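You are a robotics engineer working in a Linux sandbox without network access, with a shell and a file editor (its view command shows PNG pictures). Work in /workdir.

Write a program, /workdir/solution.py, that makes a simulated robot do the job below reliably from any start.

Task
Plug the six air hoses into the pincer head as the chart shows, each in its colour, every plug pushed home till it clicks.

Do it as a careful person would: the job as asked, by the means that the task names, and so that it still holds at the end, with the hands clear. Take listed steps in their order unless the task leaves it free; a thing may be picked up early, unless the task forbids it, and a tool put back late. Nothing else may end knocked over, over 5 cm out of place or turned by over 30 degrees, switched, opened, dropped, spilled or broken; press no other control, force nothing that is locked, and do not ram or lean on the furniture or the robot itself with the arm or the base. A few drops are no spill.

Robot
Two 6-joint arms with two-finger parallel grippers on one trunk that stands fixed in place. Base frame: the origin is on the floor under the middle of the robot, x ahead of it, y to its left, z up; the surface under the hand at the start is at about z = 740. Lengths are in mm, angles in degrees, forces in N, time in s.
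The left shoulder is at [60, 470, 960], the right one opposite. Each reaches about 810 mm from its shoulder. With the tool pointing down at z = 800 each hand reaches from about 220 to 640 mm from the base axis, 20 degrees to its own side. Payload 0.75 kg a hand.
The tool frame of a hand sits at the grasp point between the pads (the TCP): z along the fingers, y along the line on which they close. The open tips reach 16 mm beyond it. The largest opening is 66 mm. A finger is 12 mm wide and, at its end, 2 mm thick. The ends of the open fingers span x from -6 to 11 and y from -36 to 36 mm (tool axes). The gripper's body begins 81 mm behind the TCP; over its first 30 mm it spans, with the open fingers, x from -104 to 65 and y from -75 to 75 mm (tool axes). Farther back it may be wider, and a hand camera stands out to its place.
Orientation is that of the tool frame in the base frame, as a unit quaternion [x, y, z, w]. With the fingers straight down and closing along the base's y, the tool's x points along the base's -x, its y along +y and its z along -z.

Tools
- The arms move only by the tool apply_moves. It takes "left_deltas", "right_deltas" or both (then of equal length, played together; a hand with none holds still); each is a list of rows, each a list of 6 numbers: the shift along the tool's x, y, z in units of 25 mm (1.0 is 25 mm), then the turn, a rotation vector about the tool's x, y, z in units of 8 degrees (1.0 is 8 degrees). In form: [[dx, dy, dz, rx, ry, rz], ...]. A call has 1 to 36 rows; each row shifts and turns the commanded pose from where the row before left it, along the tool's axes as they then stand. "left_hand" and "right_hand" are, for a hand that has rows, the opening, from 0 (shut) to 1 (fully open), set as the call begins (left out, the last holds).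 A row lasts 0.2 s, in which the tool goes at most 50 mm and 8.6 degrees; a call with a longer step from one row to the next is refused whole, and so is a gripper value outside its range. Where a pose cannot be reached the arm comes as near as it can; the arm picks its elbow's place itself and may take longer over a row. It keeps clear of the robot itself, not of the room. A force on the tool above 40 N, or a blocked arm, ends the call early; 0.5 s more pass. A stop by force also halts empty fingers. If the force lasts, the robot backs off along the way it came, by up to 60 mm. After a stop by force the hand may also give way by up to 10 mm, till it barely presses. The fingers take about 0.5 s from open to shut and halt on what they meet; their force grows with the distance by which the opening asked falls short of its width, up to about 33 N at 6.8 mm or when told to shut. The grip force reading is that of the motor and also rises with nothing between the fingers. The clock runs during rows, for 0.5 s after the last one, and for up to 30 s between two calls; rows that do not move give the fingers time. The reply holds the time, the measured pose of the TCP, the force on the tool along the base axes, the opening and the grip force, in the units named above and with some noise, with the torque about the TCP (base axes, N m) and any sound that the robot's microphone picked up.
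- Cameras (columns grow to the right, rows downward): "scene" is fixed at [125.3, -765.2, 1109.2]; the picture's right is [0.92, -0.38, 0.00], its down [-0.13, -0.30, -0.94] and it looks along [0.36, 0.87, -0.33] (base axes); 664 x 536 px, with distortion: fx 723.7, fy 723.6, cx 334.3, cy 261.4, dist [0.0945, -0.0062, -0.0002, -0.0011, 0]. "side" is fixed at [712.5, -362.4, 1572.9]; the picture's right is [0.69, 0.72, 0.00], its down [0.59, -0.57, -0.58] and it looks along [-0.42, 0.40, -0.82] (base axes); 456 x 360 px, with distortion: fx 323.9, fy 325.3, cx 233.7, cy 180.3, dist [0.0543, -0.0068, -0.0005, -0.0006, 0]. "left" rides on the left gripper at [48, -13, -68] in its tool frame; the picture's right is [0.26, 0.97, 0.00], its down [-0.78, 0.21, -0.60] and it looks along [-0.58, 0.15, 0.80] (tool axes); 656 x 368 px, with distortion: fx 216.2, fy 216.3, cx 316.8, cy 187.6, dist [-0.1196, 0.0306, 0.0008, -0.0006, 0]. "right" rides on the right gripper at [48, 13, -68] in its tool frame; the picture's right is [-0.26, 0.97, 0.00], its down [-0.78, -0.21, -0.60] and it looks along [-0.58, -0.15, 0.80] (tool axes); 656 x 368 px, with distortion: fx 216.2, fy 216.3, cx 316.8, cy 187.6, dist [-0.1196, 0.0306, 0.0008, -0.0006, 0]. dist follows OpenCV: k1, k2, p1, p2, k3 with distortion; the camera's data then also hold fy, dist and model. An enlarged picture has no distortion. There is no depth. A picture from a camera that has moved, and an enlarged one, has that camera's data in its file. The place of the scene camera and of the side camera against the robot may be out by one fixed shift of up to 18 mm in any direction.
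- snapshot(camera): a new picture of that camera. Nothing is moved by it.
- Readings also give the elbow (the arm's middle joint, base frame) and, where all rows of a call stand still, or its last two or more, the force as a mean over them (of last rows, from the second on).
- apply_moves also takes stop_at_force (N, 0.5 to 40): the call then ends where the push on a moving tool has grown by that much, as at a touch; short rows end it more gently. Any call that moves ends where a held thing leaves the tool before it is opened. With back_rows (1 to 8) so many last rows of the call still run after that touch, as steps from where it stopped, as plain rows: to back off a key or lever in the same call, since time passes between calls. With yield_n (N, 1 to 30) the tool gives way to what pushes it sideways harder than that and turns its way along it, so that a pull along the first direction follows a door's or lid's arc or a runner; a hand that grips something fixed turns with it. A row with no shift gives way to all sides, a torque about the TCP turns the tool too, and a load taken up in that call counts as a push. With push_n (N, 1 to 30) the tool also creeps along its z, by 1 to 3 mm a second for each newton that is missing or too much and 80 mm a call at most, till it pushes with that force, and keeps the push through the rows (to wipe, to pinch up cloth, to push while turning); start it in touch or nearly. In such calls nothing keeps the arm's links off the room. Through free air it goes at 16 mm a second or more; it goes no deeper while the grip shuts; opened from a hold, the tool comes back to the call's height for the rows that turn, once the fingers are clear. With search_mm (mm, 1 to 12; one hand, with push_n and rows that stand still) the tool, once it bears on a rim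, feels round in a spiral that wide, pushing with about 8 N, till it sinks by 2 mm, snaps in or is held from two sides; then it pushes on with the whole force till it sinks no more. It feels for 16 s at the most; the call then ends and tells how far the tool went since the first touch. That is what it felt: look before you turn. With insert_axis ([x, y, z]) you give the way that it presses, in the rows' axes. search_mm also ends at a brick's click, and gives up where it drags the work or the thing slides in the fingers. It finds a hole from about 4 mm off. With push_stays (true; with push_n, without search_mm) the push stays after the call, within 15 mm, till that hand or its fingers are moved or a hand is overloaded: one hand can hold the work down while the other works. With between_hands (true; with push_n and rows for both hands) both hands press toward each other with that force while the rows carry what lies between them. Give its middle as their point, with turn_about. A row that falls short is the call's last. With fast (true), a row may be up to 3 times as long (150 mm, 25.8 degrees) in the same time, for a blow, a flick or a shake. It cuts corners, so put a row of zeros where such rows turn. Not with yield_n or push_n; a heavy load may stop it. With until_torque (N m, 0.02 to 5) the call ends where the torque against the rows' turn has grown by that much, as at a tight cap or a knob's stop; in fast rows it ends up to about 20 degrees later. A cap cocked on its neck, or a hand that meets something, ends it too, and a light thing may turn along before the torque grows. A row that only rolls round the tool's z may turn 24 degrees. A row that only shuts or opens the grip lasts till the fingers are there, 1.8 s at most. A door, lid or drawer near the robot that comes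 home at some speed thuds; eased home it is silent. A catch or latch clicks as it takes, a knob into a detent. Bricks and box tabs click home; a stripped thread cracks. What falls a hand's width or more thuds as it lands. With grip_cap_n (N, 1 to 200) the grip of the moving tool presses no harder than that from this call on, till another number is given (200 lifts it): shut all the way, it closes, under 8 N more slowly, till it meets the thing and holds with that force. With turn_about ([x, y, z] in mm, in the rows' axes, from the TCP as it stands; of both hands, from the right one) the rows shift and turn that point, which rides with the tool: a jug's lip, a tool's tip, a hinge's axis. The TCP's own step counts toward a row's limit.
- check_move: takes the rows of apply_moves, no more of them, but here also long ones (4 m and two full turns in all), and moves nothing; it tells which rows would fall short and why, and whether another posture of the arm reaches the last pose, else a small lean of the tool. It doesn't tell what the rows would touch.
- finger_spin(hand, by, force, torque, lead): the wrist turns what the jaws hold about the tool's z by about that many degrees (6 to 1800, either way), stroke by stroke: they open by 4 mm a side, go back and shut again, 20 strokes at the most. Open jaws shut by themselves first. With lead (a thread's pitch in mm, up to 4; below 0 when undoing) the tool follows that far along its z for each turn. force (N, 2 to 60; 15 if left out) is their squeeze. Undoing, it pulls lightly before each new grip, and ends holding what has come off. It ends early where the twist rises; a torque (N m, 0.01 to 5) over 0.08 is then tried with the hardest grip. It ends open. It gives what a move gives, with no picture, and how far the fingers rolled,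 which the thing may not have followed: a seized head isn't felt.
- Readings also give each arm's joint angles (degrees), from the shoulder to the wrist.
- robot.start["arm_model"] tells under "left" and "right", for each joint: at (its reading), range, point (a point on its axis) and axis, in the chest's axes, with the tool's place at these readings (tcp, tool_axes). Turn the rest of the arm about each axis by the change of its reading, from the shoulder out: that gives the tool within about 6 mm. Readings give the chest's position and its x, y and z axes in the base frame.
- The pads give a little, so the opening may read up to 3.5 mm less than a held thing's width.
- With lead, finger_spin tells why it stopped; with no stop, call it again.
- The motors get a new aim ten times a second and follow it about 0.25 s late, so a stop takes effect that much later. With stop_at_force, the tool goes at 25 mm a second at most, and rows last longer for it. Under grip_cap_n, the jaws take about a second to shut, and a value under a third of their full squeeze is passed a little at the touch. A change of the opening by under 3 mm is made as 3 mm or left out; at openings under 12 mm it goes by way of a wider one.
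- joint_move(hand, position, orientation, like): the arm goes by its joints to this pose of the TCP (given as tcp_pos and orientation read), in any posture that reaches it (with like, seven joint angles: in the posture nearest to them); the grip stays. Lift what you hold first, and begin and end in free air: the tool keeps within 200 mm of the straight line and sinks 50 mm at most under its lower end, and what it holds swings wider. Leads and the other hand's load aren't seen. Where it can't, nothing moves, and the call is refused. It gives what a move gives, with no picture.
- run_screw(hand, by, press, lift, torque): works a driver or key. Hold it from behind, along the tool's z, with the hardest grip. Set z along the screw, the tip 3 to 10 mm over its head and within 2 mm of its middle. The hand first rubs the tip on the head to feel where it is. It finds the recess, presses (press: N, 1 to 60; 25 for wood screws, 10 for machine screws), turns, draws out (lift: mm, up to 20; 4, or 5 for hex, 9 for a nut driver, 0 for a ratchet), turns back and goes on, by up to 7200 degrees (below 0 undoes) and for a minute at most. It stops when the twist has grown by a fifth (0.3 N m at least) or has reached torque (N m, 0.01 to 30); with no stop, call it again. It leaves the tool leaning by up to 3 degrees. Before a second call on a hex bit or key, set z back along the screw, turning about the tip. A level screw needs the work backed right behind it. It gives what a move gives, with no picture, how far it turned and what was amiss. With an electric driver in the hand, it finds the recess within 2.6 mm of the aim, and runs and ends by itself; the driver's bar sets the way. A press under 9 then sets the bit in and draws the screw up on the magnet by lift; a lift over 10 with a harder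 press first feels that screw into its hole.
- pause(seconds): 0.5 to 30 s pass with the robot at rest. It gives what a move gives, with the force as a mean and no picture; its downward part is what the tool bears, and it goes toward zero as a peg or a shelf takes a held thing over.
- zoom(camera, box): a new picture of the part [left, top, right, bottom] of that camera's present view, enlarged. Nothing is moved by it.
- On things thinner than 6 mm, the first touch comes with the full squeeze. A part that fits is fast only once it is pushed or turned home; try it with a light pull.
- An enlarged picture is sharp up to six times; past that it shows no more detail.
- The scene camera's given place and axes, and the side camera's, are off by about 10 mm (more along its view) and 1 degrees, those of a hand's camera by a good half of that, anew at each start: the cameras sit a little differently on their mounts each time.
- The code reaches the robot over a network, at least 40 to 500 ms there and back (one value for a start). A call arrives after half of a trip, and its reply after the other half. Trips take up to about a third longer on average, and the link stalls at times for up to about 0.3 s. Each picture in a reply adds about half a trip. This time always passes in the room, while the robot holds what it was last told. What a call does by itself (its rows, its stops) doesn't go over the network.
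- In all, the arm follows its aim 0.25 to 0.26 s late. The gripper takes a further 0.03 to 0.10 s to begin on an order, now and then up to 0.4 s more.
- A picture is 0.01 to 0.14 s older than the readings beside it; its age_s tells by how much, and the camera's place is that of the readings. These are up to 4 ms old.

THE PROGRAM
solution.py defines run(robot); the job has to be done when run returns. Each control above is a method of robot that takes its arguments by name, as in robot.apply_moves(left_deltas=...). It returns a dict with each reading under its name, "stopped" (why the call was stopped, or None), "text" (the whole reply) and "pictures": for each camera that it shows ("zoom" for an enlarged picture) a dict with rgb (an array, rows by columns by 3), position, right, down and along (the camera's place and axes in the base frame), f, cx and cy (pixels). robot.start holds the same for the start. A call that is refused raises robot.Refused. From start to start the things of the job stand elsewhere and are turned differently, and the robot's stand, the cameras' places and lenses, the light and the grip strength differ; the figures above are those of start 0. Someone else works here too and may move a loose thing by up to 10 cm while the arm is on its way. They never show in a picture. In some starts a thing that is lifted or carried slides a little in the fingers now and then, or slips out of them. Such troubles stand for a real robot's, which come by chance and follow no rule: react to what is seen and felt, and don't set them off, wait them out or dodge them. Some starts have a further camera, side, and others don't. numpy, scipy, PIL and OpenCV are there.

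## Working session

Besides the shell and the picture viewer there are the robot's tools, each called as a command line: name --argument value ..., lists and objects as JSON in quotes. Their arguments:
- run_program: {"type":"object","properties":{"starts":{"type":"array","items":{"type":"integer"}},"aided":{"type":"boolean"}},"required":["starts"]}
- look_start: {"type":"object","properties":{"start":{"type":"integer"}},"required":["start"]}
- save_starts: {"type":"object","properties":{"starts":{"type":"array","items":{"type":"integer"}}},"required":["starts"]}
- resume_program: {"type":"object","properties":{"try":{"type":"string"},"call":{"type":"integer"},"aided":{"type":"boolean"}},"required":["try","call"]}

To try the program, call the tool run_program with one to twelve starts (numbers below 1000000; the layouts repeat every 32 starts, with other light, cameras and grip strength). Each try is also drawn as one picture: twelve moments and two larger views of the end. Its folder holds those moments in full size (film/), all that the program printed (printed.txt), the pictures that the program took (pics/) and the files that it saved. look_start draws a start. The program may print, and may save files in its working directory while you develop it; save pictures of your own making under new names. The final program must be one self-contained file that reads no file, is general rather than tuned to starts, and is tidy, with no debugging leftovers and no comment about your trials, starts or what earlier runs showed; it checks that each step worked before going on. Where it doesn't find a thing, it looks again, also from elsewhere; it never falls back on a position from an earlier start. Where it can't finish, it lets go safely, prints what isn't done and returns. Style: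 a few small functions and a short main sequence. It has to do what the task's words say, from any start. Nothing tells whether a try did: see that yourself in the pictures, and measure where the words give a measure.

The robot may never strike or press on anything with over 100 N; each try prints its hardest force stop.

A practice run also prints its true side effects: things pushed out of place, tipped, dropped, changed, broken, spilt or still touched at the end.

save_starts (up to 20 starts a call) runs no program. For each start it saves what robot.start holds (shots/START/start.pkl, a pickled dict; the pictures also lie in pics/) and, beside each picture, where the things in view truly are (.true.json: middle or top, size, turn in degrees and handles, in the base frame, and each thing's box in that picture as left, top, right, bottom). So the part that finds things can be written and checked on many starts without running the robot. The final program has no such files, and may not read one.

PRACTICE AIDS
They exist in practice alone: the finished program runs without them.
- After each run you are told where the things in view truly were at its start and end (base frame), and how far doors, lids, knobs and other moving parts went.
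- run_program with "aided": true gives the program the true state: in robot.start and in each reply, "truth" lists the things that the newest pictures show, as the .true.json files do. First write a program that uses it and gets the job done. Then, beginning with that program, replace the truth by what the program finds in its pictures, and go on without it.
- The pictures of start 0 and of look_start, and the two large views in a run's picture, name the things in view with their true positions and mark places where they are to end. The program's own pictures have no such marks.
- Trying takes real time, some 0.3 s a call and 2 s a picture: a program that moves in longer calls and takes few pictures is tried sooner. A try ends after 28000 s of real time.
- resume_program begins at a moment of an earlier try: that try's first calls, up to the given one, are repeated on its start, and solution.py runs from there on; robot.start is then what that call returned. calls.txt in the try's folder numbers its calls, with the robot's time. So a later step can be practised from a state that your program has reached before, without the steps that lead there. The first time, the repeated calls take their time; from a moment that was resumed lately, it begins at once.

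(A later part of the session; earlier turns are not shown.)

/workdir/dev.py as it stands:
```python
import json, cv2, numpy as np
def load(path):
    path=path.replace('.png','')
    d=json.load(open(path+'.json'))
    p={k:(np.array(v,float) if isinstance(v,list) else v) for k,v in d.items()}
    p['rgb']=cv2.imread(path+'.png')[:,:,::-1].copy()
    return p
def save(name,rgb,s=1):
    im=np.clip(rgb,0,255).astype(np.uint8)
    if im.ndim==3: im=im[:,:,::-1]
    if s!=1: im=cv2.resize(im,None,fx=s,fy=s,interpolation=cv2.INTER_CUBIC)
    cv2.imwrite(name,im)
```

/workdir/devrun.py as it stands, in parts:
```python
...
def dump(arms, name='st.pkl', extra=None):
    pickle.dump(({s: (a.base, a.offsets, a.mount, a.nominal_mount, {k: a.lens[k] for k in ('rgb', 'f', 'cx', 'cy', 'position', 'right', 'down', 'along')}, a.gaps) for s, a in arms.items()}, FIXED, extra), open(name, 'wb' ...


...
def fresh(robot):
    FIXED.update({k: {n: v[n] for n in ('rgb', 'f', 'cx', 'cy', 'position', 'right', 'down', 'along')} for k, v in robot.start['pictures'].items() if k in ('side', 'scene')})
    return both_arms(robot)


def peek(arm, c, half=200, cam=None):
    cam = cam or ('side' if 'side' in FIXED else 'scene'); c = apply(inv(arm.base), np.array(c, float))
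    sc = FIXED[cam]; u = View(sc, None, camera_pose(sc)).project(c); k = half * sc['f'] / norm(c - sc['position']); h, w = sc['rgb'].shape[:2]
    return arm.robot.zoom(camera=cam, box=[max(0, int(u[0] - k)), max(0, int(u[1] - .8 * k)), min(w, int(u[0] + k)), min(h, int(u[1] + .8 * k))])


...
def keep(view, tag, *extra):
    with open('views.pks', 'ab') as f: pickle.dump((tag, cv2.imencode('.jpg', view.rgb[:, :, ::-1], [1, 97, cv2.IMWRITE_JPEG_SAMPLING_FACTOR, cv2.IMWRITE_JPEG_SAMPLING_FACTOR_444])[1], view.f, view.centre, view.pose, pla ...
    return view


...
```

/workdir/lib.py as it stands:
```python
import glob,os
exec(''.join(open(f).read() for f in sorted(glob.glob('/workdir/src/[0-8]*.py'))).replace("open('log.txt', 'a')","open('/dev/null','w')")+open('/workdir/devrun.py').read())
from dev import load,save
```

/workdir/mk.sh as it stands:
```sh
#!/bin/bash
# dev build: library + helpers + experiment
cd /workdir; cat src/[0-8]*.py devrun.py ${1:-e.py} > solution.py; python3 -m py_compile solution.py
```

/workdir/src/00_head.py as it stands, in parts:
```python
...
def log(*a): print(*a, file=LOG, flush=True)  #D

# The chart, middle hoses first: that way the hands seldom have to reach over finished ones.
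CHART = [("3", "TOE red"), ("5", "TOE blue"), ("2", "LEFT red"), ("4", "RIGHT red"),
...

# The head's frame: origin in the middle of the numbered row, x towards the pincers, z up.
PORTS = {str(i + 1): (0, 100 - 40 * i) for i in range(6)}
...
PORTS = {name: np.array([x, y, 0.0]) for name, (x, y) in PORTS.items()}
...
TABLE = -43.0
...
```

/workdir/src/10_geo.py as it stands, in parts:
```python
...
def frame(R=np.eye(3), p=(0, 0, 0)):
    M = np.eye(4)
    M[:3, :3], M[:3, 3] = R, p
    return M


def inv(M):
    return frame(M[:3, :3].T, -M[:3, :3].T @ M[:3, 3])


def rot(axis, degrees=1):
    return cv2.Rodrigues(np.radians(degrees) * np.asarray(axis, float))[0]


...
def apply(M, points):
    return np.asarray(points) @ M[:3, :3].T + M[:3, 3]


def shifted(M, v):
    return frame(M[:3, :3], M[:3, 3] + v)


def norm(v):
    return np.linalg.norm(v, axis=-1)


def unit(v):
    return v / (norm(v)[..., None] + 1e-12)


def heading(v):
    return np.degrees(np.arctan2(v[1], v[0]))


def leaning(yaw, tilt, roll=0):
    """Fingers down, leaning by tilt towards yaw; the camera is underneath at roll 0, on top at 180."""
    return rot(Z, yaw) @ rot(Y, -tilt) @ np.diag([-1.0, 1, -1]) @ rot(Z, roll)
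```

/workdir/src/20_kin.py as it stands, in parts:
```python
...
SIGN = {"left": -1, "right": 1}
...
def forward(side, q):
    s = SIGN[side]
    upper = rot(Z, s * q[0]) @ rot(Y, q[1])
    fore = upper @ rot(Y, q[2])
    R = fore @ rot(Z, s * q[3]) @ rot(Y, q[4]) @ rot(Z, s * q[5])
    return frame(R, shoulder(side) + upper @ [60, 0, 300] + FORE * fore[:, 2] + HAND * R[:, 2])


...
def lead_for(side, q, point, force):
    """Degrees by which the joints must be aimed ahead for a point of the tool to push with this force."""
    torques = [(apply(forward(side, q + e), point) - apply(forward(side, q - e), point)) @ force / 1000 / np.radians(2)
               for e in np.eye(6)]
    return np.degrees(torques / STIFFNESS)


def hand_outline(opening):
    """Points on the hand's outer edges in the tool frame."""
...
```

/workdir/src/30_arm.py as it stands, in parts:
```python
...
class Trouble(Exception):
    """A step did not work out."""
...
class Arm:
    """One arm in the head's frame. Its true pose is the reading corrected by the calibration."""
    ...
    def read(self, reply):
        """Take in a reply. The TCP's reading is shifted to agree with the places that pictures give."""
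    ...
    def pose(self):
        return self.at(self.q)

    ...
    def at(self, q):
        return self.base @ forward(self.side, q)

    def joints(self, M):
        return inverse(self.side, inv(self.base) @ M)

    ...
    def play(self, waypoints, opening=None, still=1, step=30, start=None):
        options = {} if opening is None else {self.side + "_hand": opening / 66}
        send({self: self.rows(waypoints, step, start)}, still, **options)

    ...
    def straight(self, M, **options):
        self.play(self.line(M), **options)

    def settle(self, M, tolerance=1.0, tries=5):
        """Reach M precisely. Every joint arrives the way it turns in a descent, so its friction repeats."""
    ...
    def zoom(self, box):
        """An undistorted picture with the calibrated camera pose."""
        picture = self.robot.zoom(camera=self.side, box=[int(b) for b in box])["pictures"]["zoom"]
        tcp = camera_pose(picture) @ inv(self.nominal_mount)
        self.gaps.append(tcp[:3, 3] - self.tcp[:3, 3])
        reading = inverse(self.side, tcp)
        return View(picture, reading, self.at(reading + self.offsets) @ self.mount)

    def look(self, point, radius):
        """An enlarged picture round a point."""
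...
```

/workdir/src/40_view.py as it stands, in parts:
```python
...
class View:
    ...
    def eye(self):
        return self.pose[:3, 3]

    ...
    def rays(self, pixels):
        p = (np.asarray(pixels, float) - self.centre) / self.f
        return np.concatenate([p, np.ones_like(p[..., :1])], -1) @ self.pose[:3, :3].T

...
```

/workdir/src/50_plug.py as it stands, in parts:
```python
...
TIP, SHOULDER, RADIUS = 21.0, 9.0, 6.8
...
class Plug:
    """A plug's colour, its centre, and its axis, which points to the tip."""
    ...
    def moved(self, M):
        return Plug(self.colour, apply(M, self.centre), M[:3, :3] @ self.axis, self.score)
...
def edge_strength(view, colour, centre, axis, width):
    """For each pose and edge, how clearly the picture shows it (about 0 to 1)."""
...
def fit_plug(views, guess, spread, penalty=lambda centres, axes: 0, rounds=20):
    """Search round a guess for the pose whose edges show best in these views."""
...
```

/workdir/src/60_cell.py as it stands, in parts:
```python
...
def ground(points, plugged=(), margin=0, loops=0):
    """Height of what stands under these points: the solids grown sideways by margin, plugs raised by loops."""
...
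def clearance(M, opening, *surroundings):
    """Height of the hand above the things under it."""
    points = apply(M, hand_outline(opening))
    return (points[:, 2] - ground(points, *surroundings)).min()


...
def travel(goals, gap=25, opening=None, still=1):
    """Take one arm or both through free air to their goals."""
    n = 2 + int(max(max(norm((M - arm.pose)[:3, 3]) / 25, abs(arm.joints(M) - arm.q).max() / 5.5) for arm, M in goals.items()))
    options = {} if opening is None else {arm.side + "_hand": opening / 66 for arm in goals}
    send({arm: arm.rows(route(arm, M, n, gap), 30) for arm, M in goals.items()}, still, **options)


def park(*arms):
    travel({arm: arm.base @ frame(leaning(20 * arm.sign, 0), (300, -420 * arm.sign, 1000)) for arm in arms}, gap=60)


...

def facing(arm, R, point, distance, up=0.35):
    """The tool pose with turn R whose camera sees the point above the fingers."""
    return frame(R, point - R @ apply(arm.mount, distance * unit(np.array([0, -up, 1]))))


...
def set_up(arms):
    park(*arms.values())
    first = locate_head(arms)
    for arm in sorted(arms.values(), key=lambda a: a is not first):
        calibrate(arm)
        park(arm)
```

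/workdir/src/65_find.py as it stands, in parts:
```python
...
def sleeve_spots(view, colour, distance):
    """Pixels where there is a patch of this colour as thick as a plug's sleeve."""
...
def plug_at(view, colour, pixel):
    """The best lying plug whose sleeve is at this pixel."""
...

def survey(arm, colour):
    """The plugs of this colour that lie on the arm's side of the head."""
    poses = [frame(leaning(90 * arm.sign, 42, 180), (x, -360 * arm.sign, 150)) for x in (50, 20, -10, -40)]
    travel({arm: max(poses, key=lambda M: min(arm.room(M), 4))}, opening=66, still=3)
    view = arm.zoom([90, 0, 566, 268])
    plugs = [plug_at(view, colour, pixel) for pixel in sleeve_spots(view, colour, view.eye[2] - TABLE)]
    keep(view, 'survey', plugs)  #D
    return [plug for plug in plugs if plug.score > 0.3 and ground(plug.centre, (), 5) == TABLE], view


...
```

```bash
cd /workdir; python3 - <<'E'
s=open('src/60_cell.py').read()
s=s.replace('''def facing(arm, R, point, distance, up=0.35):
    """The tool pose with turn R whose camera sees the point above the fingers."""
    return frame(R, point - R @ apply(arm.mount, distance * unit(np.array([0, -up, 1]))))''','''def facing(arm, R, point, distance, aside=0):
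    """The tool pose with turn R whose camera sees the point above the fingers."""
    return frame(R, point - R @ apply(arm.mount, distance * unit(np.array([aside, -0.35, 1]))))''')
s=s.replace("""    options = {} if opening is None else {arm.side + "_hand": opening / 66 for arm in goals}""","""    options = {arm.side + "_hand": opening / 66 for arm in goals if opening and not arm.held}""")
open('src/60_cell.py','w').write(s)

s=open('src/65_find.py').read()
a=s.index('def survey')
s=s[:a]+'''def lying_plugs(arm, colour, place):
    """Look from above at a place, and give the plugs of this colour that lie there."""
    poses = [frame(leaning(yaw * arm.sign, 42, 180), place + [x, -100 * arm.sign, 150])
             for yaw in (90, 70) for x in (0, -30, -60, -90)]
    travel({arm: max(poses, key=lambda M: min(arm.room(M), 4))}, opening=66, still=3)
    view = arm.zoom([90, 0, 566, 268])
    plugs = [plug_at(view, colour, pixel) for pixel in sleeve_spots(view, colour, view.eye[2] - TABLE)]
    keep(view, 'survey', plugs)  #D
    return [plug for plug in plugs if plug.score > 0.33 and ground(plug.centre, arm.plugged, 12) <= 0]


def hanging_plug(views, colour, near):
    """The best plug that hangs near this point, or None. The second view tells how far it is from the first."""
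    first, second = views
    distance, plugs = norm(first.eye - near), []
    for ray in unit(first.rays(sleeve_spots(first, colour, distance))):
        seen = fit_plug([first], Plug(colour, first.eye + distance * ray - 13.5 * Z, -Z), (6, 0.1), rounds=14)
        if seen.score > 0.25:
            centres = first.eye + np.outer(distance + np.arange(-70, 70), unit(seen.centre - first.eye))
            centre = centres[edge_strength(second, colour, centres, seen.axis + 0 * centres, 1.2).mean(1).argmax()]
            plugs.append(fit_plug(views, Plug(colour, centre, seen.axis), (1.5, 0.1)))
    log('hanging', near, plugs)  #D
    return max((plug for plug in plugs if plug.score > 0.36), key=lambda plug: plug.score, default=None)
'''
open('src/65_find.py','w').write(s)
E
cat > src/70_pick.py <<'E'


# ---------------------------------------------------------------- picking a hose up

FINGER_END, GRIP_AT, OPENING = np.array([4.0, 0, 16.3]), -4.0, 24


def grasp_pose(plug, lean, bank, roll):
    """The tool leans by lean towards the plug's tip and is banked about the plug's axis."""
    pitch = np.degrees(np.arcsin(plug.axis[2]))
    R = rot(plug.axis, bank) @ leaning(heading(plug.axis), lean + pitch, roll)
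    down = unit(R[:, 2] - (R[:, 2] @ plug.axis) * plug.axis)
    depth = RADIUS - 0.3 - 5 * abs(np.sin(np.radians(lean))) - (OPENING / 2 - 1) * abs(np.sin(np.radians(bank)))
    return frame(R, plug.at(GRIP_AT) + depth * down - R @ FINGER_END)


def ends_towards_robot(arm, plug, plugs):
    """Whether the hose's other plug lies beside this one on the robot's side."""
    return any(norm(plug.centre - 44 * arm.sign * np.cross(plug.axis, Z) - other.centre) < 14 for other in plugs)


def grasps(arm, plug, far_end):
    """The ways to take a lying plug, as (cost, style, whether the grip will do for plugging in)."""
    direct = [(42, bank, 180) for bank in (0, -8, 8, -16, 16) if far_end]
    other = [(lean, bank, roll) for lean in (0, 20, -20) for bank in (0, -8, 8, -16, 16, -24, 24) for roll in (180, 0)]
    for style in direct + other:
        M = grasp_pose(plug, *style)
        if min(arm.room(M), arm.room(shifted(M, 30 * Z))) > 3 and clearance(M, OPENING, arm.plugged, 4) > -3:
            extra = 0 if style in direct else 30 + 20 * far_end + abs(style[0]) / 5 + 3 * (style[2] == 0)
            yield abs(style[1]) + extra, style, style in direct


def shut_on(arm, plug):
    """Shut the fingers and make sure that the plug is between them."""
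    arm.play([], opening=0, still=5)
    if not 10 < arm.width < 14.5:
        raise Trouble("the fingers missed the plug")
    arm.held = plug.moved(inv(arm.pose))
    log('shut', arm.held.centre, arm.held.axis * 10)  #D


def pick(arm, plug, style):
    """Check a lying plug from close by and take it. Tells whether there was one."""
    travel({arm: shifted(grasp_pose(plug, *style), 30 * Z)}, gap=15, opening=OPENING, still=3)
    view = arm.look(plug.centre, 50)
    log('near', plug, style)  #D
    plug = fit_plug([view], plug, (3, 0.1), resting)
    log('near', plug); keep(view, 'near', plug)  #D
    if plug.score < 0.4:
        return False
    M = grasp_pose(plug, *style)
    arm.settle(shifted(M, 16 * Z), 1.5)
    arm.straight(M, step=5)
    shut_on(arm, plug)
    return True


def pick_hose(arm, colour):
    """Take a loose hose by one plug, searching this arm's side first. Gives the arm and whether its grip will do."""
    for arm, x, y in ((arm, 50, 260), (arm, 50, 260), (arm.other, 50, 260), (arm, 70, 30), (arm.other, 70, 30),
                      (arm, 170, 340), (arm.other, 170, 340), (arm, -60, 340), (arm.other, -60, 340)):
        park(arm.other)
        plugs = lying_plugs(arm, colour, np.array([x, -y * arm.sign, 0]))
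        doubt = lambda plug: 30 * max(0, 1 - plug.score / 0.45) / 0.25 + 60 * (ground(plug.centre, (), 5) > TABLE)
        options = [(cost + doubt(plug) - 0.45 * plug.centre[0], plug, style, direct) for plug in plugs
                   for cost, style, direct in grasps(arm, plug, ends_towards_robot(arm, plug, plugs))]
        log('plugs', plugs)  #D
        if options:
            _, plug, style, direct = min(options, key=lambda option: option[0])
            if pick(arm, plug, style):
                return arm, direct
    raise Trouble(f"no loose {colour} hose was found")


# ---------------------------------------------------------------- getting the other end

GOOD_GRIP = Plug(None, np.array([8.5, 0, 14]), unit(np.array([0.743, 0, 0.669])))


def holding(held, yaw, tip, axis=-Z):
    """The tool pose, leaning towards yaw, that gives the held plug this axis and puts its tip at this point."""
    R = leaning(yaw, 90 - heading(held.axis[[0, 2]]))
    R = rot(np.degrees(np.cross(R @ held.axis, axis))) @ R
    return frame(R, tip - R @ held.at(TIP))


def meeting_place(arm):
    """Where the free end of a hose is to hang: between the arms, above the finished hoses."""
    return apply(arm.base, (350, 0, 0)) * [1, 1, 0] + 205 * Z


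def hanging_pose(arm):
    """The tool pose that points the held plug upwards, with the hose hanging down to the meeting place."""
    R = leaning(85 * arm.sign, 80, 180 if arm.held.axis[0] > 0 else 0)
    return frame(R, meeting_place(arm) + 335 * Z + 55 * (R @ arm.held.axis) * [1, 1, 0] - R @ arm.held.centre)


def hang(arm):
    """Lift the hose clear by the held plug, then carry it to the meeting place."""
    M = hanging_pose(arm)
    arm.straight(shifted(arm.pose, 60 * Z), step=15)
    line = np.linspace([*arm.pose[:2, 3], M[2, 3]], M[:3, 3] - 230 * arm.sign * Y, 10)
    travel({arm: max((frame(M[:3, :3], p) for p in line), key=lambda above: min(arm.room(above), 4))})
    travel({arm: M})


def close_in(arm, plug, yaw):
    """Come up to an upright plug along the fingers and take it."""
    M = holding(GOOD_GRIP, yaw, plug.at(TIP), plug.axis)
    travel({arm: M @ frame(p=-55 * Z)}, opening=32)
    for distance in (32, 14, 0):
        arm.straight(M @ frame(p=-distance * Z), step=6)
    shut_on(arm, plug)


def catch(arm):
    """Take the plug that hangs from the other hand, and bring that hand down beside this one."""
    spot, views = meeting_place(arm), []
    for yaw, swing_time in ((45, 10), (85, 0.5)):
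        travel({arm: facing(arm, leaning(yaw * arm.sign, 48), spot, 200)}, opening=66)
        arm.robot.pause(seconds=swing_time)
        views.append(arm.look(spot, 100))
        keep(views[-1], 'hang', spot)  #D
    plug = hanging_plug(views, arm.other.held.colour, spot)
    if plug is None:
        raise Trouble("the hose's free end was not seen")
    close_in(arm, plug, 75 * arm.sign)
    R = leaning(-75 * arm.sign, 48, 0 if arm.other.held.axis[0] > 0 else 180)
    travel({arm.other: frame(R, plug.centre + [-70, 110 * arm.sign, 20])})


def hand_over(arm):
    """Let the other hand lift the hose, and leave this hand's plug hanging under it."""
    travel({arm.other: hanging_pose(arm.other), arm: frame(arm.pose[:3, :3], meeting_place(arm) + [0, -30 * arm.sign, 45])})
    peek(arm, meeting_place(arm) + 150 * Z, 300, 'scene')  #D
    let_go(arm)
    arm.robot.pause(seconds=5)


def let_go(arm):
    """Open the fingers and draw them back."""
    arm.held = None
    arm.play([], opening=max(arm.width, 28), still=3)
    arm.straight(shifted(arm.pose, -60 * arm.pose[:3, 2] + 30 * Z))
E
cat > src/75_insert.py <<'E'


# ---------------------------------------------------------------- plugging in

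HOVER, FINGER_CORNER = 130, np.array([9, 0, 16.3])


def best_yaw(arm, port):
    """The cost and the direction of the best way for this arm to lean over a port."""
    options = [(np.inf, None)]
    for yaw in range(0, 121 * arm.sign, 10 * arm.sign):
        M = holding(arm.held or GOOD_GRIP, yaw, PORTS[port] - 8 * Z)
        room = min(arm.room(shifted(M, z * Z)) for z in (0, 30, HOVER))
        if room > 2:
            points = apply(M, hand_outline(OPENING))
            crowding = sum(np.exp(-norm((points - PORTS[name] - 35 * Z) * [1, 1, 0.7]).min() / 25)
                           for name in arm.plugged if name != port)
            options.append((100 * crowding + 60 / room + abs(abs(yaw) - 70) / 10, yaw))
    return min(options, key=lambda option: option[0])


def watching(arm, point, yaw):
    """A pose from which this arm sees, past its own plug, a point that the other one leans over at this yaw."""
    R = leaning(arm.sign * max(65, 120 - abs(yaw)), 48)
    poses = (facing(arm, R, point, distance, -0.33 * arm.sign) for distance in (200, 230, 260))
    return max(poses, key=lambda M: min(arm.room(M), 3))


def measure(arm):
    """Find with both cameras how the plug sits in the fingers."""
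    plug, tool = arm.plug, arm.pose
    views = [eye.look(plug.centre, 46) for eye in (arm, arm.other)]
    between_pads = lambda centres, axes: (apply(inv(tool), centres)[:, 1] / 8) ** 2 + (axes @ tool[:3, 1] / 0.3) ** 2
    fits = [fit_plug(views, plug, spread, between_pads) for spread in ((1, 0.03), (2.5, 0.1), (4, 0.2))]
    arm.held = max(fits, key=lambda fit: fit.score).moved(inv(tool))
    log('held', arm.held.centre, 'tip', arm.held.at(TIP), 'ang %.1f %.1f' % (heading(arm.held.axis[[0, 2]]), np.degrees(arm.held.axis[1])), [round(float(f.score), 2) for f in fits])  #D
    for v in views: keep(v, 'held', arm.plug)  #D


def press(arm, M, point, forces, deepest):
    """Push straight down from the line through M with growing force. Tells whether it snapped."""
    aim, snapped = arm.q, False
    for force in [*forces, 0]:
        sunk = M[2, 3] - arm.pose[2, 3]
        force = 0 if snapped or sunk > deepest else force
        q = arm.joints(shifted(M, -(sunk + (force > 0)) * Z))
        start, aim = aim, q + lead_for(arm.side, q, point, -force * Z)
        arm.play(np.linspace(start, aim, 4)[1:], start=start)
        log('     press', force, 'sunk %.1f' % (M[2, 3] - arm.pose[2, 3]))  #D
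        snapped = snapped or "snap" in arm.reply["text"]
        if force == 0:
            return snapped


def start_plug(arm, port):
    """Bring the held plug over a port and push it in as far as it goes easily. Tells whether it snapped."""
    hole, (cost, yaw) = PORTS[port], best_yaw(arm, port)
    log('PORT', port, arm.side, yaw, round(cost))  #D
    if yaw is None:
        raise Trouble(f"port {port} is out of reach")
    M = holding(arm.held, yaw, hole + HOVER * Z)
    travel({arm: M, arm.other: watching(arm.other, hole + (HOVER + TIP) * Z, yaw)}, still=3)
    measure(arm)
    M = holding(arm.held, yaw, hole)
    arm.straight(shifted(M, 16 * Z), step=15)
    arm.settle(shifted(M, 3 * Z), 0.8)
    keep(arm.look(hole + 15 * Z, 60), 'above', arm.plug, hole); log('above', arm.plug.at(TIP) - hole)  #D
    arm.straight(shifted(M, -3 * Z), step=2)
    snapped = press(arm, M, arm.held.at(TIP), (4, 8, 12), 6.5)
    log('started', arm.plug.at(TIP) - hole)  #D
    if arm.plug.at(TIP)[2] > -5:
        raise Trouble(f"the plug did not enter port {port}")
    arm.plugged.append(port)
    return snapped


def push_home(arm, port):
    """Shut the fingers round the hose behind the started plug and push on the plug's back till it snaps."""
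    R, back, arm.held = arm.pose[:3, :3], arm.plug.at(-TIP)[2], None
    M = frame(R, PORTS[port] + (back + 4) * Z + 2 * unit(R[:, 2] * [1, 1, 0]) - R @ FINGER_CORNER)
    for attempt in range(3):
        arm.play([], opening=22, still=3)
        arm.settle(M, 1.2, 3)
        arm.play([], opening=0, still=4)
        if press(arm, M, FINGER_CORNER, (7, 14, 20, 25, 30, 35), 13):
            return
    raise Trouble(f"the plug in port {port} did not click")


def plug_in(arm, port):
    if not start_plug(arm, port):
        push_home(arm, port)
    log('HOME', port)  #D
    let_go(arm)


def relay(arm, port, colour):
    """Pass a plug to the other hand by standing it loosely in a free port that both can reach."""
    free = [name for name in "123456" if name not in arm.plugged and best_yaw(arm, name)[1] is not None]
    stand = min(free, key=lambda name: norm(PORTS[name] - PORTS[port]))
    start_plug(arm, stand)
    plug = Plug(colour, PORTS[stand] + arm.plug.centre * Z, -Z)
    let_go(arm)
    yaw = best_yaw(arm.other, stand)[1]
    travel({arm: watching(arm, plug.centre + 100 * Z, yaw)})
    close_in(arm.other, plug, yaw)
    arm.other.straight(shifted(arm.other.pose, 60 * Z), step=6)
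    arm.plugged.remove(stand)
E
cat > src/80_job.py <<'E'


# ---------------------------------------------------------------- the job

def back_off(arms):
    """After trouble: raise both hands, keeping what they hold."""
    for arm in arms.values():
        if arm.pose[2, 3] < 120:
            arm.straight(shifted(arm.pose, 50 * Z), step=15) if arm.held else let_go(arm)


def take_hose(arms, colour, side):
    """Get both plugs of a hose into the hands. Gives the arm whose end is to go into the numbered row."""
    holders = [arm for arm in arms.values() if arm.held]
    arm, direct = (holders[0], True) if holders else pick_hose(arms[side], colour)
    hang(arm)
    catch(arm.other)
    if direct and abs(heading(arm.held.axis[[0, 2]]) - 42) < 12:
        return arm
    hand_over(arm)
    catch(arm)
    return arm.other


def connect(arms, number, ring, side):
    """Plug one hose in; after trouble, go on from what the hands hold and what is in place."""
    colour, plugged, first = ring.split()[1], arms[side].plugged, arms[side]
    for attempt in range(6):
        try:
            if ring not in plugged:
                if not (first.held and first.other.held):
                    first = take_hose(arms, colour, side)
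                if best_yaw(first.other, ring)[1] is None:
                    first = first.other
                plug_in(first.other, ring)
            arm = first if first.held else first.other
            if not arm.held:
                return False
            if best_yaw(arm, number)[1] is None:
                relay(arm, number, colour)
                arm = arm.other
            plug_in(arm, number)
            return True
        except Trouble as trouble:
            print(f"hose {number}: {trouble}")
            log('TROUBLE', trouble)  #D
            peek(first, [50, 0, 100], 450, 'scene')  #D
            back_off(arms)
    return False


def work_order(arms):
    """The chart's hoses, an outer one that needs a free port to change hands being brought forward."""
    return CHART[:2] + sorted(CHART[2:], key=lambda hose: best_yaw(arms[hose[2]], hose[0])[1] is not None)
E
python3 - <<'E'
s=open('/workdir/src/00_head.py').read()
a=s.index('# The chart'); b=s.index("# The head's frame")
s=s[:a]+'''# The chart, middle hoses first, each with the arm that takes it to the numbered row.
CHART = [("3", "TOE red", "left"), ("5", "TOE blue", "right"), ("2", "LEFT red", "right"),
         ("4", "RIGHT red", "left"), ("1", "LEFT blue", "right"), ("6", "RIGHT blue", "left")]

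'''+s[b:]
open('/workdir/src/00_head.py','w').write(s)
s=open('/workdir/src/60_cell.py').read()
s=s.replace('''    travel({arm: arm.base @ frame(leaning(20 * arm.sign, 0), (300, -420 * arm.sign, 1000)) for arm in arms}, gap=60)''','''    goals = {arm: arm.base @ frame(leaning(20 * arm.sign, 0), (300, -420 * arm.sign, 1000)) for arm in arms}
    if any(norm((M - arm.pose)[:3, 3]) > 20 for arm, M in goals.items()):
        travel(goals, gap=60)''')
open('/workdir/src/60_cell.py','w').write(s)
E
cat > t.py <<'E'
from lib import *
import lib; lib.log=print
for run,col,i in (('029','red',0),('029','blue',2),('029','red',4),('028','red',0),('028','blue',2)):
  V=[v for v in views(run) if v[0]=='hang'][i:i+2]
  hanging_plug([v for t,v,e in V],col,V[0][2][0])
def mk(side,o):
    a=Arm.__new__(Arm); a.side,a.sign,a.plugged,a.held=side,SIGN[side],[],None; a.base=inv(o); a.offsets=np.zeros(6); a.mount=frame(np.array([[.26*-a.sign,.97,0],[-.78,.21*-a.sign,-.6],[-.58,.15*-a.sign,.8]]).T,(47.5,12.6*a.sign,-67.6)); return a
o=frame(p=(340,-50,783)); arms={s:mk(s,o) for s in SIGN}
for s,a in arms.items(): print(s,watching(a,np.array([67,0,151.]),-90*a.sign)[:3,3])
P=[]
for a in arms.values(): a.plugged=P
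for n,r,s in work_order(arms):
    print(n,r,best_yaw(arms[s],n),best_yaw(arms['left' if s=='right' else 'right'],r)); P+=[n,r]
E
python3 t.py
```

```text
hanging [  7.9  53.5 170. ] [red[  5.4  62.2 178.2]h-128p-86s0.60, red[-28.6 -37.7 171.6]h-20p-45s0.09, red[-29.8 -37.4 172.6]h-24p-43s0.09, red[-16.2  -7.2 161.8]h157p-63s0.15, red[ 61.6  34.4 102.2]h-128p-76s0.17]
hanging [ 14.2  50.9 170. ] [blue[  5.7  50.1 177.5]h99p-85s0.53, blue[ 70.2  84.8 146.2]h9p-71s0.21, blue[ 34.1  48.9 124.5]h-130p-54s0.26]
hanging [ 14.2  50.9 170. ] [red[ 56.9 118.6 165.1]h-155p-75s0.19, red[ 25.6  86.7 132.6]h113p-62s0.24, red[ 15.   42.5 159.9]h111p-83s0.52, red[  3.1  57.4 143.8]h158p-54s0.27, red[ 25.6  86.7 132.6]h113p-62s0.24, red[  1.6  67.7 147.1]h179p-53s0.28]
hanging [  7.9  53.5 170. ] [red[ 15.6  61.1 176.1]h-60p-87s0.57, red[64.3 34.4 90.6]h178p-61s0.18, red[64.3 34.4 90.6]h177p-61s0.18]
hanging [ 14.2  50.9 170. ] [blue[  3.6  49.6 178.3]h108p-86s0.52, blue[  5.6 114.2 183.7]h-43p-63s0.20, blue[ 42.3  80.5 114.2]h-123p-79s0.21, blue[ 19.3  90.2 138.7]h92p-69s0.23]
left [-20.1  47.6 233.2]
right [-20.1 -47.6 233.2]
3 TOE red (np.float64(5.356186794314532), -100) (np.float64(4.380347986194456), 90)
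5 TOE blue (np.float64(14.53511774464813), 90) (np.float64(31.57867075817744), -90)
2 LEFT red (np.float64(68.7072138555586), 0) (np.float64(12.353014610664284), -90)
4 RIGHT red (np.float64(130.5676138226586), 0) (np.float64(19.046999976692387), 90)
1 LEFT blue (np.float64(87.69037551736695), 0) (np.float64(29.776354372255604), -100)
6 RIGHT blue (np.float64(147.41064314725932), -30) (np.float64(28.55420615805487), 110)
```

```bash
cd /workdir; nproc; cat > e.py <<'E'


def run(robot):
    arms = fresh(robot)
    set_up(arms)
    dump(arms)
    for hose in work_order(arms):
        log('HOSE', hose, arms['left'].reply['time_s'])
        done = connect(arms, *hose)
        print(hose[0], done, end='; ')
        if not done: break
        park(*arms.values())
        peek(arms['left'], [50, 0, 30], 170)
E
./mk.sh
```

```text
2
```

run_program --starts '[6,21,28,18,0,3,9,1]' --aided true

```text
start 6: the program ran to its end; ended at 1405 s after 528 calls; force stops 0; side effects: none; picture: runs/030_start6/film.png
truly, at the start (base frame, mm): blue air hose middle [341.0, 289.0, 743.0]; blue hose plug middle [280.0, 208.0, 747.0], turned -25.0 degrees; blue hose plug middle [320.0, 190.0, 747.0], turned -24.0 degrees; red air hose middle [413.0, 308.0, 743.0]; red hose plug middle [376.0, 214.0, 747.0], turned -8.0 degrees; red hose plug middle [420.0, 207.0, 747.0], turned 172.0 degrees; red air hose middle [531.0, 245.0, 743.0]; red hose plug middle [472.0, 164.0, 747.0], turned -23.0 degrees; red hose plug middle [512.0, 146.0, 747.0], turned 156.0 degrees; red air hose middle [255.0, -331.0, 743.0]; red hose plug middle [254.0, -230.0, 747.0], turned 166.0 degrees; red hose plug middle [298.0, -239.0, 747.0], turned 167.0 degrees; blue air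 hose middle [409.0, -411.0, 743.0]; blue hose plug middle [382.0, -314.0, 747.0], turned 172.0 degrees; blue hose plug middle [426.0, -311.0, 747.0], turned 3.0 degrees; blue air hose middle [527.0, -355.0, 743.0]
truly, at the end (base frame, mm): blue air hose middle [412.0, -146.0, 884.0]; blue hose plug middle [470.0, -145.0, 791.0], turned 135.0 degrees; blue hose plug middle [338.0, -150.0, 792.0], turned 150.0 degrees; red air hose middle [395.0, -89.0, 877.0]; red hose plug middle [405.0, -145.0, 791.0], turned 117.0 degrees; red hose plug middle [338.0, -71.0, 791.0], turned 178.0 degrees; red air hose middle [388.0, -35.0, 885.0]; red hose plug middle [405.0, -50.0, 791.0], turned 101.0 degrees; red hose plug middle [338.0, -30.0, 791.0], turned 174.0 degrees; red air hose middle [389.0, 12.0, 882.0]; red hose plug middle [405.0, 45.0, 791.0], turned 66.0 degrees; red hose plug middle [338.0, 10.0, 791.0], turned 1.0 degrees; blue air hose middle [413.0, 42.0, 883.0]; blue hose plug middle [470.0, 45.0, 791.0], turned 57.0 degrees; blue hose plug middle [338.0, 50.0, 791.0], turned 3.0 degrees; blue air hose middle [405.0, -59.0, 877.0]
3 True; hose 5: the hose's free end was not seen
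5 True; hose 2: the fingers missed the plug
2 True; 4 True; 1 True; 6 True;

start 21: the program ran to its end; ended at 503 s after 167 calls; force stops 0; side effects: wh plug2b is still touched; picture: runs/030_start21/film.png
truly, at the start (base frame, mm): blue air hose middle [315.0, 206.0, 743.0]; blue hose plug middle [306.0, 105.0, 747.0], turned 8.0 degrees; blue hose plug middle [349.0, 110.0, 747.0], turned 8.0 degrees; red air hose middle [393.0, 208.0, 743.0]; red hose plug middle [431.0, 115.0, 747.0], turned 36.0 degrees; red hose plug middle [467.0, 140.0, 747.0], turned -146.0 degrees; red air hose middle [671.0, 192.0, 743.0]; red hose plug middle [599.0, 121.0, 747.0], turned -32.0 degrees; red hose plug middle [636.0, 97.0, 747.0], turned 147.0 degrees; red air hose middle [314.0, -433.0, 743.0]; red hose plug middle [301.0, -333.0, 747.0], turned 174.0 degrees; red hose plug middle [345.0, -337.0, 747.0], turned 174.0 degrees; blue air hose middle [376.0, -393.0, 743.0]; blue hose plug middle [381.0, -292.0, 747.0], turned 159.0 degrees; blue hose plug middle [424.0, -304.0, 747.0], turned -15.0 degrees; blue air hose middle [632.0, -390.0, 743.0]
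truly, at the end (base frame, mm): blue air hose middle [315.0, 206.0, 743.0]; blue hose plug middle [306.0, 105.0, 747.0], turned 8.0 degrees; blue hose plug middle [349.0, 110.0, 747.0], turned 8.0 degrees; red air hose middle [393.0, 208.0, 743.0]; red hose plug middle [431.0, 115.0, 747.0], turned 36.0 degrees; red hose plug middle [467.0, 140.0, 747.0], turned -146.0 degrees; red air hose middle [353.0, 19.0, 1177.0]; red hose plug middle [354.0, 11.0, 1008.0], turned -108.0 degrees; red hose plug middle [353.0, 40.0, 1327.0], turned 87.0 degrees; red air hose middle [314.0, -433.0, 743.0]; red hose plug middle [301.0, -333.0, 747.0], turned 174.0 degrees; red hose plug middle [345.0, -337.0, 747.0], turned 174.0 degrees; blue air hose middle [376.0, -393.0, 743.0]; blue hose plug middle [381.0, -292.0, 747.0], turned 159.0 degrees; blue hose plug middle [424.0, -304.0, 747.0], turned -15.0 degrees; blue air hose middle [632.0, -390.0, 743.0]
hose 3: the hose's free end was not seen
hose 3: the fingers missed the plug
hose 3: the hose's free end was not seen
hose 3: the fingers missed the plug
hose 3: the fingers missed the plug
hose 3: the hose's free end was not seen
3 False;

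start 28: the program crashed; ended at 873 s after 376 calls; force stops 1, the hardest at 40 N; side effects: none; picture: runs/030_start28/film.png
truly, at the start (base frame, mm): blue air hose middle [330.0, 428.0, 743.0]; blue hose plug middle [332.0, 327.0, 747.0], turned 15.0 degrees; blue hose plug middle [375.0, 338.0, 747.0], turned 15.0 degrees; red air hose middle [499.0, 415.0, 743.0]; red hose plug middle [434.0, 338.0, 747.0], turned -27.0 degrees; red hose plug middle [473.0, 318.0, 747.0], turned 152.0 degrees; red air hose middle [702.0, 385.0, 743.0]; red hose plug middle [652.0, 297.0, 747.0], turned -16.0 degrees; red hose plug middle [694.0, 284.0, 747.0], turned 163.0 degrees; red air hose middle [339.0, -220.0, 743.0]; red hose plug middle [312.0, -122.0, 747.0], turned -179.0 degrees; red hose plug middle [356.0, -120.0, 747.0], turned -178.0 degrees; blue air hose middle [554.0, -239.0, 743.0]; blue hose plug middle [481.0, -169.0, 747.0], turned -157.0 degrees; blue hose plug middle [518.0, -145.0, 747.0], turned 34.0 degrees; blue air hose middle [659.0, -231.0, 743.0]
truly, at the end (base frame, mm): blue air hose middle [330.0, 428.0, 743.0]; blue hose plug middle [332.0, 327.0, 747.0], turned 15.0 degrees; blue hose plug middle [375.0, 338.0, 747.0], turned 15.0 degrees; red air hose middle [499.0, 415.0, 743.0]; red hose plug middle [434.0, 338.0, 747.0], turned -27.0 degrees; red hose plug middle [473.0, 318.0, 747.0], turned 152.0 degrees; red air hose middle [483.0, 156.0, 835.0]; red hose plug middle [505.0, 100.0, 791.0], turned 170.0 degrees; red hose plug middle [438.0, 120.0, 791.0], turned 46.0 degrees; red air hose middle [478.0, 149.0, 884.0]; red hose plug middle [505.0, 195.0, 791.0], turned 85.0 degrees; red hose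 plug middle [438.0, 81.0, 797.0], turned 90.0 degrees; blue air hose middle [542.0, -246.0, 743.0]; blue hose plug middle [481.0, -169.0, 747.0], turned 29.0 degrees; blue hose plug middle [517.0, -147.0, 747.0], turned -159.0 degrees; blue air hose middle [500.0, 56.0, 795.0]
3 True; 5 True; hose 2: the plug did not enter port 2
hose 2: the plug did not enter port 2
hose 2: stopped in row 2 (left hand): the force on the tool passed its limit at 40 N (the readings are from after the stop); the commanded pose is now the measured one
Traceback (most recent call last):
  File "solution.py", line 893, in connect
    plug_in(arm, number)
    ~~~~~~~^^^^^^^^^^^^^
  File "solution.py", line 834, in plug_in
    if not start_plug(arm, port):
           ~~~~~~~~~~^^^^^^^^^^^
  File "solution.py", line 805, in start_plug
    travel({arm: M, arm.other: watching(arm.other, hole + (HOVER + TIP) * Z, yaw)}, still=3)
    ~~~~~~^^^^^^^^^^^^^^^^^^^^^^^^^^^^^^^^^^^^^^^^^^^^^^^^^^^^^^^^^^^^^^^^^^^^^^^^^^^^^^^^^^
  File "solution.py", line 478, in travel
    send({arm: arm.rows(route(arm, M, n, gap), 30) for arm, M in goals.items()}, still, **options)
    ~~~~^^^^^^^^^^^^^^^^^^^^^^^^^^^^^^^^^^^^^^^^^^^^^^^^^^^^^^^^^^^^^^^^^^^^^^^^^^^^^^^^^^^^^^^^^^
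  File "solution.py", line 269, in send
    raise Trouble(reply["stopped"] or "a plug slipped out of the fingers")
<run_path>.Trouble: stopped in row 2 (left hand): the force on the tool passed its limit at 40 N (the readings are from after the stop); the commanded pose is now the measured one

During handling of the above exception, another exception occurred:

Traceback (most recent call last):
  File "solution.py", line 973, in run
    done = connect(arms, *hose)
  File "solution.py", line 899, in connect
    back_off(arms)
    ~~~~~~~~^^^^^^
  File "solution.py", line 860, in back_off
    arm.straight(shifted(arm.pose, 50 * Z), step=15) if arm.held else let_go(arm)
    ~~~~~~~~~~~~^^^^^^^^^^^^^^^^^^^^^^^^^^^^^^^^^^^^
  File "solution.py", line 223, in straight
    self.play(self.line(M), **options)
    ~~~~~~~~~^^^^^^^^^^^^^^^^^^^^^^^^^
  File "solution.py", line 214, in play
    send({self: self.rows(waypoints, step, start)}, still, **options)
    ~~~~^^^^^^^^^^^^^^^^^^^^^^^^^^^^^^^^^^^^^^^^^^^^^^^^^^^^^^^^^^^^^
  File "solution.py", line 269, in send
    raise Trouble(reply["stopped"] or "a plug slipped out of the fingers")
<run_path>.Trouble: stopped in row 6 (left hand): the held thing left the tool; the commanded pose is now the measured one

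start 18: the program ran to its end; ended at 437 s after 151 calls; force stops 0; side effects: wh plug2b is still touched; wh red hose2 is still touched; picture: runs/030_start18/film.png
truly, at the start (base frame, mm): blue air hose middle [259.0, 260.0, 743.0]; blue hose plug middle [255.0, 158.0, 747.0], turned 11.0 degrees; blue hose plug middle [298.0, 166.0, 747.0], turned 11.0 degrees; red air hose middle [397.0, 313.0, 743.0]; red hose plug middle [417.0, 214.0, 747.0], turned 25.0 degrees; red hose plug middle [457.0, 232.0, 747.0], turned -156.0 degrees; red air hose middle [683.0, 300.0, 743.0]; red hose plug middle [623.0, 219.0, 747.0], turned -23.0 degrees; red hose plug middle [663.0, 201.0, 747.0], turned 156.0 degrees; red air hose middle [248.0, -240.0, 743.0]; red hose plug middle [253.0, -139.0, 747.0], turned 160.0 degrees; red hose plug middle [296.0, -150.0, 747.0], turned 164.0 degrees; blue air hose middle [386.0, -333.0, 743.0]; blue hose plug middle [378.0, -232.0, 747.0], turned 161.0 degrees; blue hose plug middle [422.0, -239.0, 747.0], turned -8.0 degrees; blue air hose middle [600.0, -312.0, 743.0]
truly, at the end (base frame, mm): blue air hose middle [259.0, 260.0, 743.0]; blue hose plug middle [255.0, 158.0, 747.0], turned 11.0 degrees; blue hose plug middle [298.0, 166.0, 747.0], turned 11.0 degrees; red air hose middle [397.0, 313.0, 743.0]; red hose plug middle [417.0, 214.0, 747.0], turned 25.0 degrees; red hose plug middle [457.0, 232.0, 747.0], turned -156.0 degrees; red air hose middle [342.0, 2.0, 1320.0]; red hose plug middle [301.0, 30.0, 1221.0], turned -160.0 degrees; red hose plug middle [346.0, 44.0, 1329.0], turned 95.0 degrees; red air hose middle [248.0, -240.0, 743.0]; red hose plug middle [253.0, -139.0,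 747.0], turned 160.0 degrees; red hose plug middle [296.0, -150.0, 747.0], turned 164.0 degrees; blue air hose middle [386.0, -333.0, 743.0]; blue hose plug middle [378.0, -232.0, 747.0], turned 161.0 degrees; blue hose plug middle [422.0, -239.0, 747.0], turned -8.0 degrees; blue air hose middle [600.0, -312.0, 743.0]
hose 3: the hose's free end was not seen
hose 3: stopped in row 34 (left hand): the held thing left the tool; the commanded pose is now the measured one
hose 3: the hose's free end was not seen
hose 3: the hose's free end was not seen
hose 3: the hose's free end was not seen
hose 3: the hose's free end was not seen
3 False;

start 0: the program ran to its end; ended at 1416 s after 604 calls; force stops 1, the hardest at 44 N; side effects: none; picture: runs/030_start0/film.png
truly, at the start (base frame, mm): blue air hose middle [282.0, 370.0, 743.0]; blue hose plug middle [268.0, 269.0, 747.0], turned 5.0 degrees; blue hose plug middle [312.0, 273.0, 747.0], turned 6.0 degrees; red air hose middle [422.0, 379.0, 743.0]; red hose plug middle [384.0, 285.0, 747.0], turned -9.0 degrees; red hose plug middle [427.0, 278.0, 747.0], turned 170.0 degrees; red air hose middle [524.0, 373.0, 743.0]; red hose plug middle [534.0, 273.0, 747.0], turned 19.0 degrees; red hose plug middle [576.0, 287.0, 747.0], turned -162.0 degrees; red air hose middle [289.0, -278.0, 744.0]; red hose plug middle [231.0, -197.0, 747.0], turned 24.0 degrees; red hose plug middle [269.0, -177.0, 747.0], turned -123.0 degrees; blue air hose middle [322.0, -270.0, 744.0]; blue hose plug middle [333.0, -170.0, 747.0], turned -19.0 degrees; blue hose plug middle [376.0, -183.0, 747.0], turned -20.0 degrees; blue air hose middle [503.0, -278.0, 743.0]
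truly, at the end (base frame, mm): blue air hose middle [416.0, -46.0, 886.0]; blue hose plug middle [470.0, -45.0, 791.0], turned 118.0 degrees; blue hose plug middle [338.0, -51.0, 795.0], turned -179.0 degrees; red air hose middle [406.0, 23.0, 861.0]; red hose plug middle [405.0, -45.0, 791.0], turned 116.0 degrees; red hose plug middle [338.0, 30.0, 791.0], turned 178.0 degrees; red air hose middle [387.0, 109.0, 818.0]; red hose plug middle [405.0, 50.0, 791.0], turned 120.0 degrees; red hose plug middle [338.0, 70.0, 791.0], turned 157.0 degrees; red air hose middle [387.0, 112.0, 885.0]; red hose plug middle [404.0, 144.0, 794.0], turned 86.0 degrees; red hose plug middle [338.0, 110.0, 791.0], turned 9.0 degrees; blue air hose middle [411.0, 196.0, 848.0]; blue hose plug middle [470.0, 145.0, 791.0], turned 84.0 degrees; blue hose plug middle [338.0, 150.0, 791.0], turned 31.0 degrees; blue air hose middle [422.0, -21.0, 825.0]
hose 3: the fingers missed the plug
3 True; hose 5: the fingers missed the plug
5 True; hose 2: stopped in row 4 (left hand): the force on the tool passed its limit at 44 N (the readings are from after the stop); the commanded pose is now the measured one
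2 True; hose 4: the hose's free end was not seen
4 True; 1 True; hose 6: the fingers missed the plug
hose 6: the plug in port 6 did not click
6 False;

start 3: the program ran to its end; ended at 705 s after 305 calls; force stops 0; side effects: none; picture: runs/030_start3/film.png
truly, at the start (base frame, mm): blue air hose middle [258.0, 281.0, 743.0]; blue hose plug middle [206.0, 194.0, 747.0], turned -17.0 degrees; blue hose plug middle [248.0, 180.0, 747.0], turned -17.0 degrees; red air hose middle [391.0, 291.0, 743.0]; red hose plug middle [328.0, 212.0, 747.0], turned -25.0 degrees; red hose plug middle [368.0, 192.0, 747.0], turned 154.0 degrees; red air hose middle [495.0, 304.0, 743.0]; red hose plug middle [465.0, 207.0, 747.0], turned -4.0 degrees; red hose plug middle [509.0, 204.0, 747.0], turned 175.0 degrees; red air hose middle [235.0, -405.0, 743.0]; red hose plug middle [217.0, -299.0, 747.0], turned 180.0 degrees; red hose plug middle [265.0, -314.0, 747.0], turned 177.0 degrees; blue air hose middle [333.0, -343.0, 743.0]; blue hose plug middle [321.0, -241.0, 747.0], turned 177.0 degrees; blue hose plug middle [363.0, -250.0, 747.0], turned -7.0 degrees; blue air hose middle [420.0, -408.0, 743.0]
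truly, at the end (base frame, mm): blue air hose middle [258.0, 281.0, 743.0]; blue hose plug middle [206.0, 194.0, 747.0], turned -17.0 degrees; blue hose plug middle [248.0, 180.0, 747.0], turned -17.0 degrees; red air hose middle [391.0, 291.0, 743.0]; red hose plug middle [328.0, 212.0, 747.0], turned -25.0 degrees; red hose plug middle [368.0, 192.0, 747.0], turned 154.0 degrees; red air hose middle [388.0, -36.0, 885.0]; red hose plug middle [405.0, -50.0, 791.0], turned 114.0 degrees; red hose plug middle [338.0, -30.0, 791.0], turned 160.0 degrees; red air hose middle [235.0, -405.0, 743.0]; red hose plug middle [217.0, -299.0, 747.0], turned 180.0 degrees; red hose plug middle [265.0, -314.0, 747.0], turned 177.0 degrees; blue air hose middle [333.0, -343.0, 743.0]; blue hose plug middle [321.0, -241.0, 747.0], turned 177.0 degrees; blue hose plug middle [363.0, -250.0, 747.0], turned -7.0 degrees; blue air hose middle [405.0, -66.0, 881.0]
3 True; 5 True; hose 2: the fingers missed the plug
hose 2: the fingers missed the plug
hose 2: the fingers missed the plug
hose 2: the fingers missed the plug
hose 2: the fingers missed the plug
hose 2: the fingers missed the plug
2 False;

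start 9: the program crashed; ended at 1588 s after 627 calls; force stops 0; side effects: wh plug0b is still touched; picture: runs/030_start9/film.png
truly, at the start (base frame, mm): blue air hose middle [350.0, 261.0, 743.0]; blue hose plug middle [364.0, 160.0, 747.0], turned 21.0 degrees; blue hose plug middle [406.0, 176.0, 747.0], turned 22.0 degrees; red air hose middle [468.0, 237.0, 743.0]; red hose plug middle [447.0, 138.0, 747.0], turned 1.0 degrees; red hose plug middle [491.0, 138.0, 747.0], turned -180.0 degrees; red air hose middle [628.0, 237.0, 743.0]; red hose plug middle [551.0, 172.0, 747.0], turned -37.0 degrees; red hose plug middle [585.0, 146.0, 747.0], turned 142.0 degrees; red air hose middle [404.0, -395.0, 743.0]; red hose plug middle [350.0, -310.0, 747.0], turned -159.0 degrees; red hose plug middle [391.0, -294.0, 747.0], turned -169.0 degrees; blue air hose middle [464.0, -343.0, 743.0]; blue hose plug middle [465.0, -242.0, 747.0], turned -11.0 degrees; blue hose plug middle [508.0, -252.0, 747.0], turned -13.0 degrees; blue air hose middle [542.0, -406.0, 743.0]
truly, at the end (base frame, mm): blue air hose middle [518.0, -148.0, 896.0]; blue hose plug middle [570.0, -145.0, 791.0], turned 116.0 degrees; blue hose plug middle [433.0, -145.0, 821.0], turned 128.0 degrees; red air hose middle [504.0, -21.0, 829.0]; red hose plug middle [505.0, -50.0, 791.0], turned 100.0 degrees; red hose plug middle [438.0, -30.0, 791.0], turned 161.0 degrees; red air hose middle [433.0, -115.0, 819.0]; red hose plug middle [438.0, -70.0, 791.0], turned -150.0 degrees; red hose plug middle [505.0, -145.0, 791.0], turned 104.0 degrees; red air hose middle [491.0, 6.0, 880.0]; red hose plug middle [505.0, 45.0, 791.0], turned 68.0 degrees; red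 hose plug middle [438.0, 10.0, 791.0], turned 5.0 degrees; blue air hose middle [514.0, 36.0, 882.0]; blue hose plug middle [570.0, 45.0, 791.0], turned 66.0 degrees; blue hose plug middle [438.0, 50.0, 791.0], turned 9.0 degrees; blue air hose middle [490.0, -46.0, 862.0]
hose 3: the fingers missed the plug
3 True; hose 5: the plug in port TOE blue did not click
5 True; hose 2: stopped in row 7 (right hand): the held thing left the tool; the commanded pose is now the measured one
2 True; hose 4: the hose's free end was not seen
4 True; 1 True; hose 6: the hose's free end was not seen
hose 6: the plug did not enter port 6
hose 6: the plug did not enter port 6
hose 6: the plug did not enter port 6
Traceback (most recent call last):
  File "solution.py", line 973, in run
    done = connect(arms, *hose)
  File "solution.py", line 891, in connect
    relay(arm, number, colour)
    ~~~~~^^^^^^^^^^^^^^^^^^^^^
  File "solution.py", line 843, in relay
    stand = min(free, key=lambda name: norm(PORTS[name] - PORTS[port]))
ValueError: min() iterable argument is empty

start 1: the program ran to its end; ended at 733 s after 266 calls; force stops 0; side effects: wh plug5b is still touched; wh blue hose5 is still touched; picture: runs/030_start1/film.png
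truly, at the start (base frame, mm): blue air hose middle [288.0, 377.0, 743.0]; blue hose plug middle [311.0, 278.0, 747.0], turned -154.0 degrees; blue hose plug middle [350.0, 297.0, 747.0], turned -154.0 degrees; red air hose middle [469.0, 446.0, 745.0]; red hose plug middle [456.0, 343.0, 747.0], turned -178.0 degrees; red hose plug middle [502.0, 353.0, 747.0], turned -160.0 degrees; red air hose middle [525.0, 412.0, 743.0]; red hose plug middle [544.0, 314.0, 747.0], turned -155.0 degrees; red hose plug middle [585.0, 330.0, 747.0], turned -158.0 degrees; red air hose middle [389.0, -232.0, 743.0]; red hose plug middle [362.0, -134.0, 747.0], turned -179.0 degrees; red hose plug middle [406.0, -132.0, 747.0], turned -178.0 degrees; blue air hose middle [494.0, -216.0, 743.0]; blue hose plug middle [449.0, -126.0, 747.0], turned -176.0 degrees; blue hose plug middle [491.0, -115.0, 747.0], turned 15.0 degrees; blue air hose middle [646.0, -199.0, 743.0]
truly, at the end (base frame, mm): blue air hose middle [288.0, 377.0, 743.0]; blue hose plug middle [311.0, 278.0, 747.0], turned -154.0 degrees; blue hose plug middle [350.0, 297.0, 747.0], turned -154.0 degrees; red air hose middle [472.0, 446.0, 743.0]; red hose plug middle [457.0, 343.0, 747.0], turned -178.0 degrees; red hose plug middle [504.0, 353.0, 747.0], turned -178.0 degrees; red air hose middle [509.0, 81.0, 818.0]; red hose plug middle [438.0, 120.0, 791.0], turned 62.0 degrees; red hose plug middle [505.0, 100.0, 791.0], turned 101.0 degrees; red air hose middle [389.0, -232.0, 743.0]; red hose plug middle [362.0, -134.0, 747.0], turned -179.0 degrees; red hose plug middle [406.0, -132.0, 747.0], turned -178.0 degrees; blue air hose middle [494.0, -216.0, 743.0]; blue hose plug middle [449.0, -126.0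, 747.0], turned -166.0 degrees; blue hose plug middle [491.0, -115.0, 747.0], turned 14.0 degrees; blue air hose middle [358.0, 0.0, 1322.0]
hose 3: the plug did not enter port TOE red
hose 3: the plug did not enter port TOE red
hose 3: the plug did not enter port 3
3 True; hose 5: stopped in row 32 (right hand): the held thing left the tool; the commanded pose is now the measured one
hose 5: the hose's free end was not seen
hose 5: the hose's free end was not seen
hose 5: the hose's free end was not seen
hose 5: the hose's free end was not seen
hose 5: the hose's free end was not seen
5 False;
```

```bash
cd /workdir; ls runs | tail -8
```

```text
030_start0
030_start1
030_start18
030_start21
030_start28
030_start3
030_start6
030_start9
```

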